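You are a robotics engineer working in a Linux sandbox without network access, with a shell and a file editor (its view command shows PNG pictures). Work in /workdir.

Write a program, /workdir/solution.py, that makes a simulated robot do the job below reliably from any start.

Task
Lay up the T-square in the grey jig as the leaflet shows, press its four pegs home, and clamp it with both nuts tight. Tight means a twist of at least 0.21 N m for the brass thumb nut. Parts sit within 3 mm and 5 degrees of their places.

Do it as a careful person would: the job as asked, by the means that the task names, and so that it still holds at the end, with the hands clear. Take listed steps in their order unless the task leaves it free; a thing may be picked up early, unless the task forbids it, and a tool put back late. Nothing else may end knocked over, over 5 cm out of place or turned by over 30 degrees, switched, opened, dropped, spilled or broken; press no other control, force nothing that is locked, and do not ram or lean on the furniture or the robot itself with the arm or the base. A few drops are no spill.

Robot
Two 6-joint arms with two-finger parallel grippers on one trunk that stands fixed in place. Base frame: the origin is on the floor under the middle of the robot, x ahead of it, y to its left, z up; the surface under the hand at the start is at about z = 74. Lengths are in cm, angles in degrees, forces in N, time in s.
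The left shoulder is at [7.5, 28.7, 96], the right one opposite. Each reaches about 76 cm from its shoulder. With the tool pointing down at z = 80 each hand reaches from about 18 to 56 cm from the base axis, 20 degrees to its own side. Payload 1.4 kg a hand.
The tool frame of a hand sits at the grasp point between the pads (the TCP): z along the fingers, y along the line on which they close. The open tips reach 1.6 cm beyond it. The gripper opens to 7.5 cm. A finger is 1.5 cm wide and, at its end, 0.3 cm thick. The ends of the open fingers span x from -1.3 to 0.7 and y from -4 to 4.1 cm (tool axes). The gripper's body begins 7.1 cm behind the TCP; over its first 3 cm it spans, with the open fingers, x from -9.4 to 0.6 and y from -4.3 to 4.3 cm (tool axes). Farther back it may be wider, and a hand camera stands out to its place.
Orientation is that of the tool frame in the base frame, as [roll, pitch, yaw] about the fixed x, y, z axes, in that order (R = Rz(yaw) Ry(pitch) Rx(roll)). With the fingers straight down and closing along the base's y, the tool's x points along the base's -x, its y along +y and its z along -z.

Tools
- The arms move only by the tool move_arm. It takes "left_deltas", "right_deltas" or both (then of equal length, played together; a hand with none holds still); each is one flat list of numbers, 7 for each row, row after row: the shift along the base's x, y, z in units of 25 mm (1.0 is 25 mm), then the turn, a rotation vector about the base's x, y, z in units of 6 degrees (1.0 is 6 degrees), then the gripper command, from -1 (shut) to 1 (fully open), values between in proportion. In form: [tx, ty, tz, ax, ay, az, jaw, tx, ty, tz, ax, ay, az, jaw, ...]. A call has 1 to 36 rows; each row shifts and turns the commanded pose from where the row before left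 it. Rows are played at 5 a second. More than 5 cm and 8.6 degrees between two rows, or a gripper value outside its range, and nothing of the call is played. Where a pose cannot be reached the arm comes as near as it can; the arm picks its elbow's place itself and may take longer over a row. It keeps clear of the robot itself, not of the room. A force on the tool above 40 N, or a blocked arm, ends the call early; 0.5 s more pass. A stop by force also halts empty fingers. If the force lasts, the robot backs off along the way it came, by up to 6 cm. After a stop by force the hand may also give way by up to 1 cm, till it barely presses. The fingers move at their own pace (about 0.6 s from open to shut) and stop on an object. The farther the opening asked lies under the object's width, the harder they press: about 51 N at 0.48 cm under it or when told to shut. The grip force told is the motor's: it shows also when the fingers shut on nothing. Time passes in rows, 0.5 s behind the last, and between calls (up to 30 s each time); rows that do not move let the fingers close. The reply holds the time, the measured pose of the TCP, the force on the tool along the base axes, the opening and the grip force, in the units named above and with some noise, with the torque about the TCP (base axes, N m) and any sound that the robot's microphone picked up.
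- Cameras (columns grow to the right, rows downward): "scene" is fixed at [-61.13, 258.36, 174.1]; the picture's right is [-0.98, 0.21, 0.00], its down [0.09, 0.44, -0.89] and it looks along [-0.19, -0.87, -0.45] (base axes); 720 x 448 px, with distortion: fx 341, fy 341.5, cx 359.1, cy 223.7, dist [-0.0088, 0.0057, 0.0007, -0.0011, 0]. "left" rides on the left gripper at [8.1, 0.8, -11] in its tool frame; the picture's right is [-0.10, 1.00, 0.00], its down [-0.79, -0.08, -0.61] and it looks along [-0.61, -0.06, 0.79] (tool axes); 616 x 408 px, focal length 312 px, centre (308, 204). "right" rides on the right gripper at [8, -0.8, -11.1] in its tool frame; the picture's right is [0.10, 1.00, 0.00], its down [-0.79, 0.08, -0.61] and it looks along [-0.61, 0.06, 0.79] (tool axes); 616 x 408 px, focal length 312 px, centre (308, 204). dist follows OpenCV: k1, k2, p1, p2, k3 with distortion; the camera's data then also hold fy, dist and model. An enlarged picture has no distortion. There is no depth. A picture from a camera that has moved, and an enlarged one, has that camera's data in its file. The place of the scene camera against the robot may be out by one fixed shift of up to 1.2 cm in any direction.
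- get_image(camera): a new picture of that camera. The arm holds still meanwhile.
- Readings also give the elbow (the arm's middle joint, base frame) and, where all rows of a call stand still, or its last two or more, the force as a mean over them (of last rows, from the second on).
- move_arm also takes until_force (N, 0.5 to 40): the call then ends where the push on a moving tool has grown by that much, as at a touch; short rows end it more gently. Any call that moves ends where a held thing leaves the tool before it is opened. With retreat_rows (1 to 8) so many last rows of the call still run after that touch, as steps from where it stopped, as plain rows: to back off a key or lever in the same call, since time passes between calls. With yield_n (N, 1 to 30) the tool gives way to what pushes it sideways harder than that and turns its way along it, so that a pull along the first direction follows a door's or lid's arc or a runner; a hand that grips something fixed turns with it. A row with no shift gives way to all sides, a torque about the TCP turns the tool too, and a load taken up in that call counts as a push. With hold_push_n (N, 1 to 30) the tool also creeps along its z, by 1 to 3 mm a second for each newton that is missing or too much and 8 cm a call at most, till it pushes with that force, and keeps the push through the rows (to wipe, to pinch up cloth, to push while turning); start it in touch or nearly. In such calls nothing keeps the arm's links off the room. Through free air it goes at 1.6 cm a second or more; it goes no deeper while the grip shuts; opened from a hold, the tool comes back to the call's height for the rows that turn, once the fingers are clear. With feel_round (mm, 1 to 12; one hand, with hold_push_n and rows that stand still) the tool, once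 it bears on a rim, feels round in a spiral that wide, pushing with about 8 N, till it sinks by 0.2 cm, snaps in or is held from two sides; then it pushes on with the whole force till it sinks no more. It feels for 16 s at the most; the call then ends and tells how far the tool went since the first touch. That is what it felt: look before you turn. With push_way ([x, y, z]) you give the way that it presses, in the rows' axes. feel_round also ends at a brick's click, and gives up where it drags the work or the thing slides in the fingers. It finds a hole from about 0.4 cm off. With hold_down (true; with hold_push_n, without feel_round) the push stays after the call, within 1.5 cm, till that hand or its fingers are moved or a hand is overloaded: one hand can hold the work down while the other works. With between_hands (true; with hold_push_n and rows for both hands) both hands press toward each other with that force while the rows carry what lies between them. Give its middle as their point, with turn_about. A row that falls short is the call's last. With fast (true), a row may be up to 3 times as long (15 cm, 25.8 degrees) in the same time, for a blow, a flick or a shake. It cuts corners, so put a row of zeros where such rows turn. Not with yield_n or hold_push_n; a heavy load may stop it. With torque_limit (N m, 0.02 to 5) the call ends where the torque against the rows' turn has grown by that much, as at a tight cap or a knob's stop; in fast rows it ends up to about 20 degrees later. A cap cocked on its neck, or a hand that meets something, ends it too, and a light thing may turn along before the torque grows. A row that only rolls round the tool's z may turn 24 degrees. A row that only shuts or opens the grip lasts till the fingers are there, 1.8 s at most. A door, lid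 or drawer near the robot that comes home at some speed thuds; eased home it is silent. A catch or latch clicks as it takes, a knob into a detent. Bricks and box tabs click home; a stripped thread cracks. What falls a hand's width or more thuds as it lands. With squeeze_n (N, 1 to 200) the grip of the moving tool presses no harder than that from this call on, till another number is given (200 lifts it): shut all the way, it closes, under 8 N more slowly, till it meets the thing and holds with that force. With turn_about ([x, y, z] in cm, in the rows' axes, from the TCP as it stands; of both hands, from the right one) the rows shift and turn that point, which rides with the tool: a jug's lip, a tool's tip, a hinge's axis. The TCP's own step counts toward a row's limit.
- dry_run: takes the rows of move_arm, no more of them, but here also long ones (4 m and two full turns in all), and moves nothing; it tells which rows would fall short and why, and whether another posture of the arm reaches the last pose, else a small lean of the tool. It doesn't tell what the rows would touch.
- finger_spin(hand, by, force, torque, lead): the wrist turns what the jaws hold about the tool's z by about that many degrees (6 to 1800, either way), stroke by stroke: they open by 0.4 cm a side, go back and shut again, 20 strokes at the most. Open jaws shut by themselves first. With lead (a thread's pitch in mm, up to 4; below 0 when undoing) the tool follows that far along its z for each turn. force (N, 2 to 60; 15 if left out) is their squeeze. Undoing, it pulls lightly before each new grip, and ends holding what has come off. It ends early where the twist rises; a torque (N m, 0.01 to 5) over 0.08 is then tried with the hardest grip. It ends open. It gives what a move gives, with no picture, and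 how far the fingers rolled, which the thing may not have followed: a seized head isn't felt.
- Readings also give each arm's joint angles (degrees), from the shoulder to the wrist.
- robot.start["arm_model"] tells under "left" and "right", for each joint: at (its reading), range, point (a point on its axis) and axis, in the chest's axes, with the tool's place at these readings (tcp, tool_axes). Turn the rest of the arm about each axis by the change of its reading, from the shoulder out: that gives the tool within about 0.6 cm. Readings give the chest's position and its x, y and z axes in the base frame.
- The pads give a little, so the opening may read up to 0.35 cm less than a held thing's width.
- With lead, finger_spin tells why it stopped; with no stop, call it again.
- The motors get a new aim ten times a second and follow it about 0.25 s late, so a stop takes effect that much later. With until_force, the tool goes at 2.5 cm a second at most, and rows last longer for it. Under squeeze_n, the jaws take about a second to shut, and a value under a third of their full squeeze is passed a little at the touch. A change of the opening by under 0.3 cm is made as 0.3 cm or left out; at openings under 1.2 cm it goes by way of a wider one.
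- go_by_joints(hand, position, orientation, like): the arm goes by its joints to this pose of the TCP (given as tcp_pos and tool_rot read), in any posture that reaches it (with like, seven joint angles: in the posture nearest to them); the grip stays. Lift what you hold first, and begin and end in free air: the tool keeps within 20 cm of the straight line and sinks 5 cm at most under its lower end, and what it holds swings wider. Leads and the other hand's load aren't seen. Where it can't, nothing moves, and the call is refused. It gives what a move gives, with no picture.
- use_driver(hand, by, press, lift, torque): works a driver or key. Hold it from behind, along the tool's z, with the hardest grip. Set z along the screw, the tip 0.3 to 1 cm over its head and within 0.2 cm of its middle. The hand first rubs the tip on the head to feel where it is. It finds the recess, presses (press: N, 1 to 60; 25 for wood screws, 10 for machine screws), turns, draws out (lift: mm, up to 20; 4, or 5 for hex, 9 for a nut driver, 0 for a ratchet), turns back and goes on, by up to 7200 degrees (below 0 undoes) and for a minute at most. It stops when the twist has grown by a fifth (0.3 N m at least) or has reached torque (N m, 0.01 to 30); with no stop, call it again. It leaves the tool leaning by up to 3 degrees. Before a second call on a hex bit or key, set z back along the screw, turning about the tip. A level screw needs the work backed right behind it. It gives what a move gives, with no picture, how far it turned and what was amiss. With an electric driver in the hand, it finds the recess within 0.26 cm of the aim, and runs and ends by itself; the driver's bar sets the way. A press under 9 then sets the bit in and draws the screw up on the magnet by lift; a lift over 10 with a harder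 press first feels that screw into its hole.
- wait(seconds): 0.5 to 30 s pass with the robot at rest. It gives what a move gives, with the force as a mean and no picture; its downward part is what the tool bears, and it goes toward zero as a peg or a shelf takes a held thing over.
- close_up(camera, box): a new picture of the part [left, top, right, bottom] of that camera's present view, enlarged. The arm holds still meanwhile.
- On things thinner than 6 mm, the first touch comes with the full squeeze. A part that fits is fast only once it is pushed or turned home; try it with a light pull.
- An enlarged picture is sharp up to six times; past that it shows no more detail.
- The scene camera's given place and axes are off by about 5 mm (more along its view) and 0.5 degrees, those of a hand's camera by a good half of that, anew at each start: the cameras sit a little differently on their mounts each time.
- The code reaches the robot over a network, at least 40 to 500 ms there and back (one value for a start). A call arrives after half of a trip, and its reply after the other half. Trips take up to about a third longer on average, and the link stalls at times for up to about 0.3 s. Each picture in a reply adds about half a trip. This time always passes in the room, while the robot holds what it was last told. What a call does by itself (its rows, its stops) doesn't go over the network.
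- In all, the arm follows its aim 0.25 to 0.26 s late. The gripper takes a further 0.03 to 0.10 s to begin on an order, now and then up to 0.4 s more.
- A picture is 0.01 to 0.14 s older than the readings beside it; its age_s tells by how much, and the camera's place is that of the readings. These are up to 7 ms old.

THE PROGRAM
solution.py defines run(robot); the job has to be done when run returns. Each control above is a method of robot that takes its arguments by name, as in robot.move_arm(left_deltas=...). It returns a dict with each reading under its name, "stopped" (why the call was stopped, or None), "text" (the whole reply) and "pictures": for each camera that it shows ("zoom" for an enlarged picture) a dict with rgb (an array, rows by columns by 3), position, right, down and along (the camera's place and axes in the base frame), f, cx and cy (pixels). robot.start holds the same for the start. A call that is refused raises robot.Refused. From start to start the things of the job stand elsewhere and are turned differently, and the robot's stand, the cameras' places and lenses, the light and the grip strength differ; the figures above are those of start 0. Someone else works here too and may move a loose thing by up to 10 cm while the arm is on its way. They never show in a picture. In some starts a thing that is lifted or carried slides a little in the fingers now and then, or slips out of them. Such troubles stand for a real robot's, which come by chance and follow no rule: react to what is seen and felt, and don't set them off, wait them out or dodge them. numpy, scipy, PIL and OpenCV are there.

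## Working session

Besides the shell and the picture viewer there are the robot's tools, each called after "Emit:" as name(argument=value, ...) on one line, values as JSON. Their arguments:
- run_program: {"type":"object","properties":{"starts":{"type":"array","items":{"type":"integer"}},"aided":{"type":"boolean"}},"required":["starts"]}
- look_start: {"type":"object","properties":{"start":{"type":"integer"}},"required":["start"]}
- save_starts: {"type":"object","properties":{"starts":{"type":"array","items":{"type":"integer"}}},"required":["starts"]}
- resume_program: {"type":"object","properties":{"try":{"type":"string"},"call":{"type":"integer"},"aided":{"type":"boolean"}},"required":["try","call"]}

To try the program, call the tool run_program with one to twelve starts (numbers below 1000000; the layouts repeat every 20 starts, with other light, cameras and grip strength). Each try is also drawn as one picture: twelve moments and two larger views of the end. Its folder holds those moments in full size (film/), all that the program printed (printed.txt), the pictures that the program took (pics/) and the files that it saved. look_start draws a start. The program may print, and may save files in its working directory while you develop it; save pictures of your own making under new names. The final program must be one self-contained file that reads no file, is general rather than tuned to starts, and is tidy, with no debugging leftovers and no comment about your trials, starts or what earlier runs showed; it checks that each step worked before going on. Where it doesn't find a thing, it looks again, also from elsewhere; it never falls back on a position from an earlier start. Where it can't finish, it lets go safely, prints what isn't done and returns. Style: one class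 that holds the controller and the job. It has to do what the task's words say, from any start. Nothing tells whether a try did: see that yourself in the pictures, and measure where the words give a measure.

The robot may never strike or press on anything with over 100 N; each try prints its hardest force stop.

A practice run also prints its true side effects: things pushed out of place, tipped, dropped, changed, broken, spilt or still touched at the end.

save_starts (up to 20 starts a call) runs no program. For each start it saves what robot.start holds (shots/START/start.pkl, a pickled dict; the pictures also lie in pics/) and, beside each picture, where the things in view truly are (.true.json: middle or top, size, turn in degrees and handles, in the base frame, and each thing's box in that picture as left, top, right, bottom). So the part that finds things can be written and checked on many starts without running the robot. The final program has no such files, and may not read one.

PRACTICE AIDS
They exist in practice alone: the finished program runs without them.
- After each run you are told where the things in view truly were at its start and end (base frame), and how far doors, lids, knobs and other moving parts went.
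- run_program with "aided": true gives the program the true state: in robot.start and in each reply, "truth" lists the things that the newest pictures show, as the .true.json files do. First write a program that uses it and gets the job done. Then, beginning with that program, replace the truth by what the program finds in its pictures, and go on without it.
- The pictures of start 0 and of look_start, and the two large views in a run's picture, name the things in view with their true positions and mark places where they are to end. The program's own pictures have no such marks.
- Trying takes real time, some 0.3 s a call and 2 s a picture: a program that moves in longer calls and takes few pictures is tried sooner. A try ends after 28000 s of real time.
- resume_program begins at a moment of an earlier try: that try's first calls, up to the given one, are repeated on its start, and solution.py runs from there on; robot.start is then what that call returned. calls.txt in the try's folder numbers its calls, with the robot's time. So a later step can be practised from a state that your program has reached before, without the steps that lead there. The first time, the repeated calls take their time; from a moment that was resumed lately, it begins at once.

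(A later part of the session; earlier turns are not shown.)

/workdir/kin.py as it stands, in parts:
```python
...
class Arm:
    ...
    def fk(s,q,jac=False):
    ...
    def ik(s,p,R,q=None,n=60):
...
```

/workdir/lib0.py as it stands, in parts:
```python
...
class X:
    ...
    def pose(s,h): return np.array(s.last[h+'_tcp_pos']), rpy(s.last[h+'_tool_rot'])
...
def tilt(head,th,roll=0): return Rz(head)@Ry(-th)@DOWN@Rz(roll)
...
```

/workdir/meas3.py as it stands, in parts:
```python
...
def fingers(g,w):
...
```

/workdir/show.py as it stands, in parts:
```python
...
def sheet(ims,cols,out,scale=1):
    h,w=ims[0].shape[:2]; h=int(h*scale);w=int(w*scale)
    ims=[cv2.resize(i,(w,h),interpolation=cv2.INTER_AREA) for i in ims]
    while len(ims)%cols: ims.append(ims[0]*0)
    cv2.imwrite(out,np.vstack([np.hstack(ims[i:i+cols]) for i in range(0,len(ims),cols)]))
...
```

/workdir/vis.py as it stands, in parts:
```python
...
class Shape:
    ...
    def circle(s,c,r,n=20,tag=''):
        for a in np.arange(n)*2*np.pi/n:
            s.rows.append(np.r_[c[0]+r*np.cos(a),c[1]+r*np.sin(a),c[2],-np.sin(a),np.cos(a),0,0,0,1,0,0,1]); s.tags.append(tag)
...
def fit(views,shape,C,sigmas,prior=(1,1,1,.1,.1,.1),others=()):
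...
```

View /workdir/v/a.png

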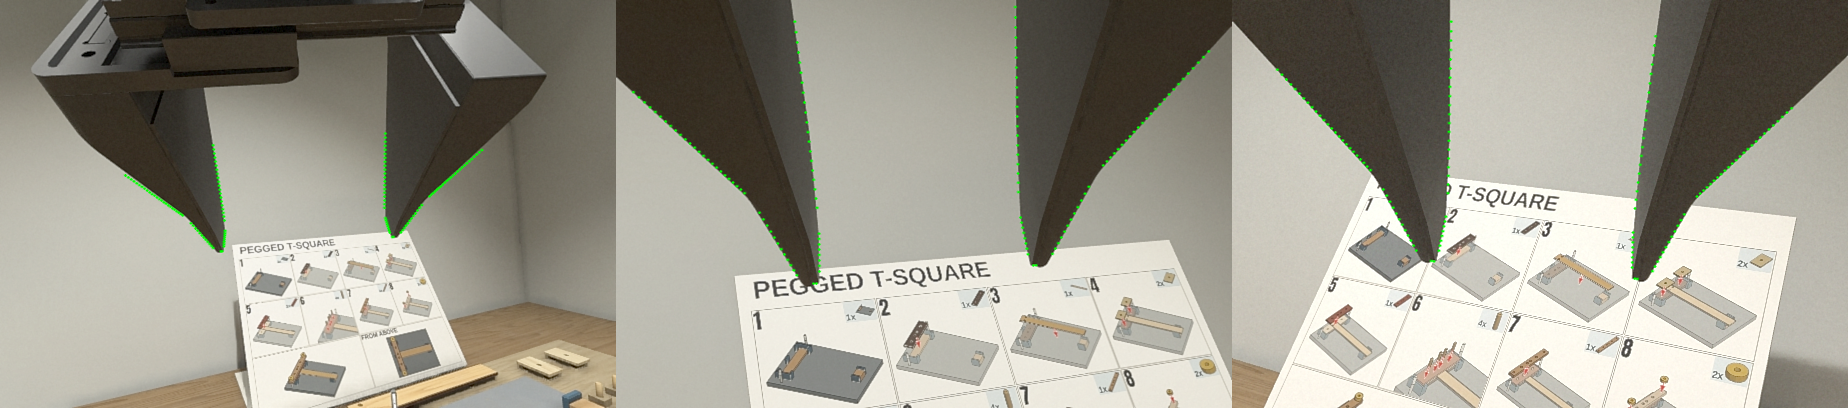

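```bash
cd /workdir
cat lib0.py > solution.py; sed -n '1,/^_d=/p' kin.py | grep -v '^_d=' >> solution.py; cat >> solution.py <<'EOF'
def run(robot):
    x=X(robot); out={}
    for h,p,R in (('left',[48,6,86],tilt(0,20)),('right',[50,-5,86],tilt(20,32))):
        A=Arm(robot.start['arm_model'][h]); cmd=list(X(robot).pose(h)); log=[]
        def meas():
            q=np.array(x.last[h+'_joint angles'])[A.keep]; pp,RR,J,_=A.fk(q,True); P,Rm=x.pose(h)
            W=np.diag([1/.012]*3+[1/np.radians(.04)]*3); e=np.r_[P-pp,Rot.from_matrix(Rm@RR.T).as_rotvec()]
            M=W@J; return q+np.degrees(np.linalg.solve(M.T@M+np.eye(6)/np.radians(.035)**2,M.T@W@e))
        def send(qs,hold):
            rows=[]
            for q in qs:
                P,Rm=A.fk(q); rows+=list((P-cmd[0])/2.5)+list(Rot.from_matrix(Rm@cmd[1].T).as_rotvec(degrees=True)/6)+[1]; cmd[:]=P,Rm
            x.last=robot.move_arm(**{h+'_deltas':[float(v) for v in rows+[0,0,0,0,0,0,1]*hold]})
            log.append((q.copy(),meas(),x.last[h+'_wrist_force'],x.last[h+'_torque'],x.last['t'],np.array(x.last[h+'_joint angles'])[A.keep]))
        q0=meas(); q1,_=A.ik(np.array(p,float),R)
        send([q0+(q1-q0)*t for t in np.linspace(0,1,25)],3)
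        sg=np.array([1,1,-1,1,1,1]); q=q1.copy()
        for step,n in ((.3,10),(-.3,12),(.1,30),(-2,1),(-.1,10),(1.5,1),(1.5,1),(-1.5,1),(-1.5,1),(0,3)):
            for i in range(n):
                q=q+sg*step; send([q],2)
        out[h]=log
        send([q+(q0-q)*t for t in np.linspace(0,1,25)],3)
    pickle.dump(out,open('fr.pkl','wb'))
EOF
```

```text
(no output)
```

Emit:
run_program(starts=[7,1,2])

```text
start 7: the program ran to its end; ended at 211 s after 144 calls; force stops 0; side effects: none; picture: runs/009_start7/film.png
truly, at the start (base frame, cm): dark head cheek middle [54.5, 24.0, 76.3], turned -90.0 degrees; long stem middle [70.9, -6.5, 76.0], turned -90.0 degrees; red head cheek middle [54.5, 32.0, 76.1], turned -90.0 degrees; clamping bar middle [57.5, 16.2, 76.4], turned -90.0 degrees; filler block middle [67.5, -29.0, 76.0], turned -90.0 degrees; filler block middle [67.5, -37.0, 76.0], turned -90.0 degrees; brass thumb nut middle [49.5, -29.0, 75.6], turned -90.0 degrees; brass thumb nut middle [49.5, -37.0, 75.6], turned -90.0 degrees; birch peg middle [58.0, -27.5, 76.3], turned -90.0 degrees; birch peg middle [58.0, -32.0, 76.3], turned -90.0 degrees; birch peg middle [58.0, -36.5, 76.3], turned -90.0 degrees; birch peg middle [58.0, -41.0, 76.3], turned -90.0 degrees; squaring jig middle [54.3, -6.5, 78.4], turned -90.0 degrees; square board middle [58.5, -5.0, 74.9], turned -90.0 degrees
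truly, at the end (base frame, cm): dark head cheek middle [54.5, 24.0, 76.3], turned -90.0 degrees; long stem middle [70.9, -6.5, 76.0], turned -90.0 degrees; red head cheek middle [54.5, 32.0, 76.1], turned -90.0 degrees; clamping bar middle [57.5, 16.2, 76.4], turned -90.0 degrees; filler block middle [67.5, -29.0, 76.0], turned -90.0 degrees; filler block middle [67.5, -37.0, 76.0], turned -90.0 degrees; brass thumb nut middle [49.5, -29.0, 75.6], turned -90.0 degrees; brass thumb nut middle [49.5, -37.0, 75.6], turned -90.0 degrees; birch peg middle [58.0, -27.5, 76.3], turned -90.0 degrees; birch peg middle [58.0, -32.0, 76.3], turned -90.0 degrees; birch peg middle [58.0, -36.5, 76.3], turned -90.0 degrees; birch peg middle [58.0, -41.0, 76.3], turned -90.0 degrees; squaring jig middle [54.3, -6.5, 78.4], turned -90.0 degrees; square board middle [58.5, -5.0, 74.9], turned -90.0 degrees

start 1: the program ran to its end; ended at 193 s after 144 calls; force stops 0; side effects: none; picture: runs/009_start1/film.png
truly, at the start (base frame, cm): dark head cheek middle [54.5, 24.0, 76.3], turned -90.0 degrees; long stem middle [70.9, -6.5, 76.0], turned -90.0 degrees; red head cheek middle [54.5, 32.0, 76.1], turned -90.0 degrees; clamping bar middle [57.5, 16.2, 76.4], turned -90.0 degrees; filler block middle [67.5, -37.0, 76.0], turned -90.0 degrees; brass thumb nut middle [49.5, -29.0, 75.6], turned -90.0 degrees; brass thumb nut middle [49.5, -37.0, 75.6], turned -90.0 degrees; birch peg middle [58.0, -36.5, 76.3], turned -90.0 degrees; birch peg middle [58.0, -41.0, 76.3], turned -90.0 degrees; squaring jig middle [54.3, -6.5, 78.4], turned -90.0 degrees; square board middle [58.5, -5.0, 74.9], turned -90.0 degrees
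truly, at the end (base frame, cm): dark head cheek middle [54.5, 24.0, 76.3], turned -90.0 degrees; long stem middle [70.9, -6.5, 76.0], turned -90.0 degrees; red head cheek middle [54.5, 32.0, 76.1], turned -90.0 degrees; clamping bar middle [57.5, 16.2, 76.4], turned -90.0 degrees; filler block middle [67.5, -37.0, 76.0], turned -90.0 degrees; brass thumb nut middle [49.5, -29.0, 75.6], turned -90.0 degrees; brass thumb nut middle [49.5, -37.0, 75.6], turned -90.0 degrees; birch peg middle [58.0, -36.5, 76.3], turned -90.0 degrees; birch peg middle [58.0, -41.0, 76.3], turned -90.0 degrees; squaring jig middle [54.3, -6.5, 78.4], turned -90.0 degrees; square board middle [58.5, -5.0, 74.9], turned -90.0 degrees

start 2: the program ran to its end; ended at 194 s after 144 calls; force stops 0; side effects: none; picture: runs/009_start2/film.png
truly, at the start (base frame, cm): dark head cheek middle [54.5, 24.0, 76.3], turned -90.0 degrees; long stem middle [70.9, -6.5, 76.0], turned -90.0 degrees; red head cheek middle [54.5, 32.0, 76.1], turned -90.0 degrees; clamping bar middle [57.5, 16.2, 76.4], turned -90.0 degrees; filler block middle [67.5, -29.0, 76.0], turned -90.0 degrees; filler block middle [67.5, -37.0, 76.0], turned -90.0 degrees; brass thumb nut middle [49.5, -29.0, 75.6], turned -90.0 degrees; brass thumb nut middle [49.5, -37.0, 75.6], turned -90.0 degrees; birch peg middle [58.0, -27.5, 76.3], turned -90.0 degrees; birch peg middle [58.0, -32.0, 76.3], turned -90.0 degrees; birch peg middle [58.0, -36.5, 76.3], turned -90.0 degrees; birch peg middle [58.0, -41.0, 76.3], turned -90.0 degrees; squaring jig middle [54.3, -6.5, 78.4], turned -90.0 degrees; square board middle [58.5, -5.0, 74.9], turned -90.0 degrees
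truly, at the end (base frame, cm): dark head cheek middle [54.5, 24.0, 76.3], turned -90.0 degrees; long stem middle [70.9, -6.5, 76.0], turned -90.0 degrees; red head cheek middle [54.5, 32.0, 76.1], turned -90.0 degrees; clamping bar middle [57.5, 16.2, 76.4], turned -90.0 degrees; filler block middle [67.5, -29.0, 76.0], turned -90.0 degrees; filler block middle [67.5, -37.0, 76.0], turned -90.0 degrees; brass thumb nut middle [49.5, -29.0, 75.6], turned -90.0 degrees; brass thumb nut middle [49.5, -37.0, 75.6], turned -90.0 degrees; birch peg middle [58.0, -27.5, 76.3], turned -90.0 degrees; birch peg middle [58.0, -32.0, 76.3], turned -90.0 degrees; birch peg middle [58.0, -36.5, 76.3], turned -90.0 degrees; birch peg middle [58.0, -41.0, 76.3], turned -90.0 degrees; squaring jig middle [54.3, -6.5, 78.4], turned -90.0 degrees; square board middle [58.5, -5.0, 74.9], turned -90.0 degrees
```

```bash
cd /workdir; python3 -c "import matplotlib" ; ls runs; cat > plot.py <<'EOF'
import numpy as np,cv2
def plot(curves,w=300,h=220,title=''):
    im=np.full((h,w,3),255,np.uint8); X=np.concatenate([c[0] for c in curves]);Y=np.concatenate([c[1] for c in curves])
    x0,x1,y0,y1=X.min(),X.max()+1e-9,Y.min(),Y.max()+1e-9
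    cols=[(255,0,0),(0,150,0),(0,0,255),(0,0,0),(200,0,200),(0,160,200)]
    for k,(x,y) in enumerate(curves):
        P=np.c_[10+(np.array(x)-x0)/(x1-x0)*(w-20),h-20-(np.array(y)-y0)/(y1-y0)*(h-40)].astype(int)
        cv2.polylines(im,[P],False,cols[k%6],1,cv2.LINE_AA)
        for p in P: cv2.circle(im,tuple(map(int,p)),1,cols[k%6],-1)
    cv2.putText(im,f'{title} y {y0:.2f}..{y1:.2f}',(5,13),0,.45,(0,0,0),1); cv2.putText(im,f'x {x0:.2f}..{x1:.2f}',(5,h-4),0,.45,(0,0,0),1)
    cv2.rectangle(im,(0,0),(w-1,h-1),(150,150,150)); return im
EOF
python3 -c "
import pickle,glob,numpy as np
from plot import *; from show import sheet
D=[pickle.load(open(f,'rb')) for f in sorted(glob.glob('runs/*/fr.pkl'))]
ims=[]
for h in ('left','right'):
  for j in range(6):
    ims.append(plot([(np.array([l[1][j] for l in d[h][:-1]]),np.array([l[0][j]-l[1][j] for l in d[h][:-1]])) for d in D],420,260,h+str(j+1)+' cmd-q vs q'))
sheet(ims,3,'v/a.png')
"
```

```text
002_start1
003_start7
004_start7
005_start7
006_start7
007_start7
008_start7
009_start1
009_start2
009_start7Traceback (most recent call last):
  File "<string>", line 1, in <module>
    import matplotlib
ModuleNotFoundError: No module named 'matplotlib'
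```

View /workdir/v/a.png

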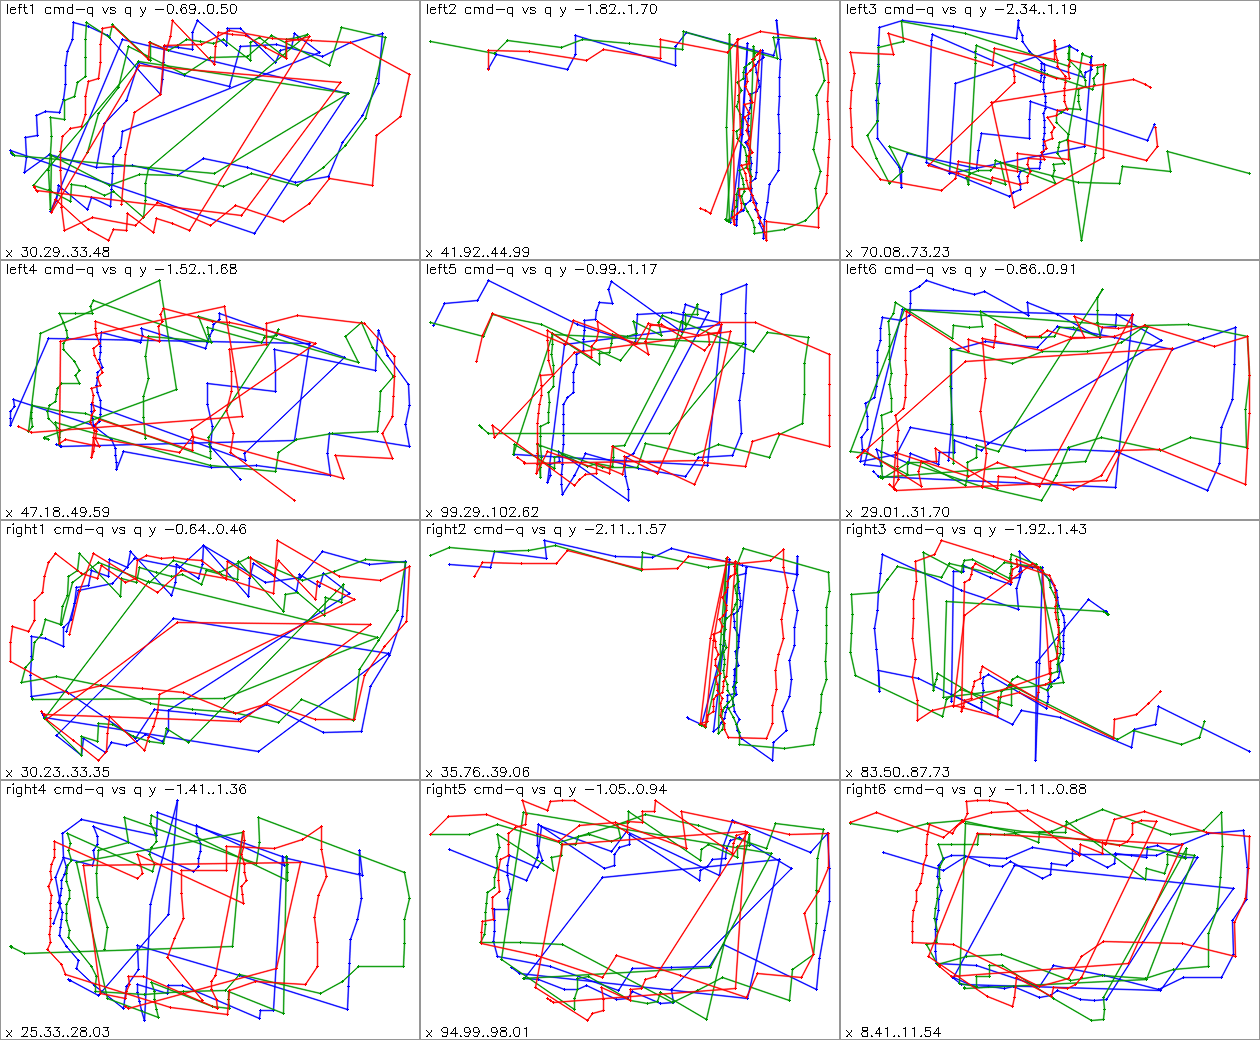

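```bash
cd /workdir; ls; cat lib0.py; cat kin.py; cat solution.py
```

```text
fing.pkl
jigfit.pkl
kin.py
lib0.py
meas.py
meas2.py
meas3.py
pics
plot.py
runs
sets.pkl
shots
show.py
solution.py
start0
v
vis.py
import numpy as np, cv2, pickle
from scipy.spatial.transform import Rotation as Rot
def rpy(a): return Rot.from_euler('xyz', a, degrees=True).as_matrix()
DOWN = np.diag([-1.,1.,-1.])
def Rz(a): return Rot.from_euler('z',a,degrees=True).as_matrix()
def Ry(a): return Rot.from_euler('y',a,degrees=True).as_matrix()
def Rx(a): return Rot.from_euler('x',a,degrees=True).as_matrix()
class X:
    def __init__(s,robot):
        s.r=robot; s.last=robot.start; s.jaw={'left':1,'right':1}; s.log=[]
    def pose(s,h): return np.array(s.last[h+'_tcp_pos']), rpy(s.last[h+'_tool_rot'])
    def rows(s,h,p,R,step=2.5,ang=6,frm=None):
        p0,R0=frm or s.pose(h)
        d=np.array(p)-p0; rv=Rot.from_matrix(R@R0.T).as_rotvec(degrees=True)
        n=int(max(1,np.ceil(np.linalg.norm(d)/step),np.ceil(np.linalg.norm(rv)/ang)))
        return [list(d/n/2.5)+list(rv/n/6)+[s.jaw[h]] for _ in range(n)]
    def go(s,h,p,R,**k):
        rows=s.rows(h,p,R)
        for i in range(0,len(rows),36):
            s.last=s.r.move_arm(**{h+'_deltas':[float(x) for r in rows[i:i+36] for x in r]},**k)
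        print(h,'->',np.round(p,2),'got',s.last[h+'_tcp_pos'],s.last[h+'_tool_rot'],s.last[h+'_wrist_force'],s.last['stopped'],s.last['t'],list(s.last['pictures']))
    def pic(s,cam,box=None,tag=''):
        r=s.r.get_image(camera=cam) if box is None else s.r.close_up(camera=cam,box=box)
        p=r['pictures'][cam if box is None else 'zoom']
        s.log.append((tag,cam,box,p,{k:v for k,v in r.items() if k!='pictures'},{k:v for k,v in s.last.items() if k!='pictures'}))
        return p
    def save(s): pickle.dump(s.log,open('log.pkl','wb'))
def tilt(head,th,roll=0): return Rz(head)@Ry(-th)@DOWN@Rz(roll)
def rel(x,h,d,rv=(0,0,0),n=1,hold=0,say=True,**k):
    row=list(np.array(d)/n/2.5)+list(np.array(rv)/n/6)+[x.jaw[h]]
    rows=row*n+[0,0,0,0,0,0,x.jaw[h]]*hold
    x.last=x.r.move_arm(**{h+'_deltas':[float(v) for v in rows]},**k)
    r=x.last
    if say: print(h,d,rv,'got',r[h+'_tcp_pos'],r[h+'_tool_rot'],r[h+'_wrist_force'],r[h+'_torque'],r[h+'_joint angles'],r[h+'_grip_width'],r['stopped'],r['t'],[k for k in r if 'reach' in k])
import numpy as np, pickle
from scipy.spatial.transform import Rotation as Rot
class Arm:
    def __init__(s,model,chest=(0,0,96.)):
        keep=[i for i,r in enumerate(model['range']) if r[1]>r[0]]
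        s.keep=keep
        s.q0=np.array(model['at'])[keep]; s.lim=np.array(model['range'])[keep]
        s.pt=np.array(model['point'])[keep]+chest
        ax=np.array(model['axis'])[keep]; s.ax=ax/np.linalg.norm(ax,axis=1)[:,None]
        s.p0=np.array(model['tcp'])+chest
        s.R0=Rot.from_matrix(np.array(model['tool_axes']).T).as_matrix()
    def fk(s,q,jac=False):
        R=np.eye(3); t=np.zeros(3); P=[];A=[]
        for pt,ax,d in zip(s.pt,s.ax,np.radians(np.array(q)-s.q0)):
            P.append(R@pt+t); A.append(R@ax)
            K=np.array([[0,-ax[2],ax[1]],[ax[2],0,-ax[0]],[-ax[1],ax[0],0]])
            r=np.eye(3)+np.sin(d)*K+(1-np.cos(d))*K@K
            t=t+R@(pt-r@pt); R=R@r
        p=R@s.p0+t; Rt=R@s.R0
        if not jac: return p,Rt
        A=np.array(A);P=np.array(P)
        return p,Rt,np.vstack([np.cross(A,p-P).T,A.T]),P
    def ik(s,p,R,q=None,n=60):
        if q is None:
            h=np.degrees(np.arctan2(p[1]-s.pt[0][1],p[0]-s.pt[0][0]))
            q=np.array([h*s.ax[0][2],50,60,60,90,0.])
        q=np.array(q,float)
        for _ in range(n):
            pp,RR,J,_=s.fk(q,True)
            e=np.r_[p-pp,10*Rot.from_matrix(R@RR.T).as_rotvec()]
            if np.linalg.norm(e)<1e-3: break
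            J=J.copy(); J[3:]*=10
            d=np.degrees(np.linalg.solve(J.T@J+0.3*np.eye(6),J.T@e))
            d*=min(1,15/np.abs(d).max())
            q=q+d; q[2]=max(q[2],14.5)
        return q,np.linalg.norm(e)
    def margin(s,p,R):
        q,e=s.ik(np.array(p,float),R)
        if e>0.02: return -e*10-10,q
        lim=s.lim.copy(); lim[2,0]=13.8
        return min((q-lim[:,0]).min(),(lim[:,1]-q).min()),q
_d=pickle.load(open('/workdir/shots/0/start.pkl','rb'))
ARM={h:Arm(_d['arm_model'][h]) for h in ('left','right')}
import numpy as np, cv2, pickle
from scipy.spatial.transform import Rotation as Rot
def rpy(a): return Rot.from_euler('xyz', a, degrees=True).as_matrix()
DOWN = np.diag([-1.,1.,-1.])
def Rz(a): return Rot.from_euler('z',a,degrees=True).as_matrix()
def Ry(a): return Rot.from_euler('y',a,degrees=True).as_matrix()
def Rx(a): return Rot.from_euler('x',a,degrees=True).as_matrix()
class X:
    def __init__(s,robot):
        s.r=robot; s.last=robot.start; s.jaw={'left':1,'right':1}; s.log=[]
    def pose(s,h): return np.array(s.last[h+'_tcp_pos']), rpy(s.last[h+'_tool_rot'])
    def rows(s,h,p,R,step=2.5,ang=6,frm=None):
        p0,R0=frm or s.pose(h)
        d=np.array(p)-p0; rv=Rot.from_matrix(R@R0.T).as_rotvec(degrees=True)
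        n=int(max(1,np.ceil(np.linalg.norm(d)/step),np.ceil(np.linalg.norm(rv)/ang)))
        return [list(d/n/2.5)+list(rv/n/6)+[s.jaw[h]] for _ in range(n)]
    def go(s,h,p,R,**k):
        rows=s.rows(h,p,R)
        for i in range(0,len(rows),36):
            s.last=s.r.move_arm(**{h+'_deltas':[float(x) for r in rows[i:i+36] for x in r]},**k)
        print(h,'->',np.round(p,2),'got',s.last[h+'_tcp_pos'],s.last[h+'_tool_rot'],s.last[h+'_wrist_force'],s.last['stopped'],s.last['t'],list(s.last['pictures']))
    def pic(s,cam,box=None,tag=''):
        r=s.r.get_image(camera=cam) if box is None else s.r.close_up(camera=cam,box=box)
        p=r['pictures'][cam if box is None else 'zoom']
        s.log.append((tag,cam,box,p,{k:v for k,v in r.items() if k!='pictures'},{k:v for k,v in s.last.items() if k!='pictures'}))
        return p
    def save(s): pickle.dump(s.log,open('log.pkl','wb'))
def tilt(head,th,roll=0): return Rz(head)@Ry(-th)@DOWN@Rz(roll)
def rel(x,h,d,rv=(0,0,0),n=1,hold=0,say=True,**k):
    row=list(np.array(d)/n/2.5)+list(np.array(rv)/n/6)+[x.jaw[h]]
    rows=row*n+[0,0,0,0,0,0,x.jaw[h]]*hold
    x.last=x.r.move_arm(**{h+'_deltas':[float(v) for v in rows]},**k)
    r=x.last
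    if say: print(h,d,rv,'got',r[h+'_tcp_pos'],r[h+'_tool_rot'],r[h+'_wrist_force'],r[h+'_torque'],r[h+'_joint angles'],r[h+'_grip_width'],r['stopped'],r['t'],[k for k in r if 'reach' in k])
import numpy as np, pickle
from scipy.spatial.transform import Rotation as Rot
class Arm:
    def __init__(s,model,chest=(0,0,96.)):
        keep=[i for i,r in enumerate(model['range']) if r[1]>r[0]]
        s.keep=keep
        s.q0=np.array(model['at'])[keep]; s.lim=np.array(model['range'])[keep]
        s.pt=np.array(model['point'])[keep]+chest
        ax=np.array(model['axis'])[keep]; s.ax=ax/np.linalg.norm(ax,axis=1)[:,None]
        s.p0=np.array(model['tcp'])+chest
        s.R0=Rot.from_matrix(np.array(model['tool_axes']).T).as_matrix()
    def fk(s,q,jac=False):
        R=np.eye(3); t=np.zeros(3); P=[];A=[]
        for pt,ax,d in zip(s.pt,s.ax,np.radians(np.array(q)-s.q0)):
            P.append(R@pt+t); A.append(R@ax)
            K=np.array([[0,-ax[2],ax[1]],[ax[2],0,-ax[0]],[-ax[1],ax[0],0]])
            r=np.eye(3)+np.sin(d)*K+(1-np.cos(d))*K@K
            t=t+R@(pt-r@pt); R=R@r
        p=R@s.p0+t; Rt=R@s.R0
        if not jac: return p,Rt
        A=np.array(A);P=np.array(P)
        return p,Rt,np.vstack([np.cross(A,p-P).T,A.T]),P
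    def ik(s,p,R,q=None,n=60):
        if q is None:
            h=np.degrees(np.arctan2(p[1]-s.pt[0][1],p[0]-s.pt[0][0]))
            q=np.array([h*s.ax[0][2],50,60,60,90,0.])
        q=np.array(q,float)
        for _ in range(n):
            pp,RR,J,_=s.fk(q,True)
            e=np.r_[p-pp,10*Rot.from_matrix(R@RR.T).as_rotvec()]
            if np.linalg.norm(e)<1e-3: break
            J=J.copy(); J[3:]*=10
            d=np.degrees(np.linalg.solve(J.T@J+0.3*np.eye(6),J.T@e))
            d*=min(1,15/np.abs(d).max())
            q=q+d; q[2]=max(q[2],14.5)
        return q,np.linalg.norm(e)
    def margin(s,p,R):
        q,e=s.ik(np.array(p,float),R)
        if e>0.02: return -e*10-10,q
        lim=s.lim.copy(); lim[2,0]=13.8
        return min((q-lim[:,0]).min(),(lim[:,1]-q).min()),q
def run(robot):
    x=X(robot); out={}
    for h,p,R in (('left',[48,6,86],tilt(0,20)),('right',[50,-5,86],tilt(20,32))):
        A=Arm(robot.start['arm_model'][h]); cmd=list(X(robot).pose(h)); log=[]
        def meas():
            q=np.array(x.last[h+'_joint angles'])[A.keep]; pp,RR,J,_=A.fk(q,True); P,Rm=x.pose(h)
            W=np.diag([1/.012]*3+[1/np.radians(.04)]*3); e=np.r_[P-pp,Rot.from_matrix(Rm@RR.T).as_rotvec()]
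            M=W@J; return q+np.degrees(np.linalg.solve(M.T@M+np.eye(6)/np.radians(.035)**2,M.T@W@e))
        def send(qs,hold):
            rows=[]
            for q in qs:
                P,Rm=A.fk(q); rows+=list((P-cmd[0])/2.5)+list(Rot.from_matrix(Rm@cmd[1].T).as_rotvec(degrees=True)/6)+[1]; cmd[:]=P,Rm
            x.last=robot.move_arm(**{h+'_deltas':[float(v) for v in rows+[0,0,0,0,0,0,1]*hold]})
            log.append((q.copy(),meas(),x.last[h+'_wrist_force'],x.last[h+'_torque'],x.last['t'],np.array(x.last[h+'_joint angles'])[A.keep]))
        q0=meas(); q1,_=A.ik(np.array(p,float),R)
        send([q0+(q1-q0)*t for t in np.linspace(0,1,25)],3)
        sg=np.array([1,1,-1,1,1,1]); q=q1.copy()
        for step,n in ((.3,10),(-.3,12),(.1,30),(-2,1),(-.1,10),(1.5,1),(1.5,1),(-1.5,1),(-1.5,1),(0,3)):
            for i in range(n):
                q=q+sg*step; send([q],2)
        out[h]=log
        send([q+(q0-q)*t for t in np.linspace(0,1,25)],3)
    pickle.dump(out,open('fr.pkl','wb'))
```

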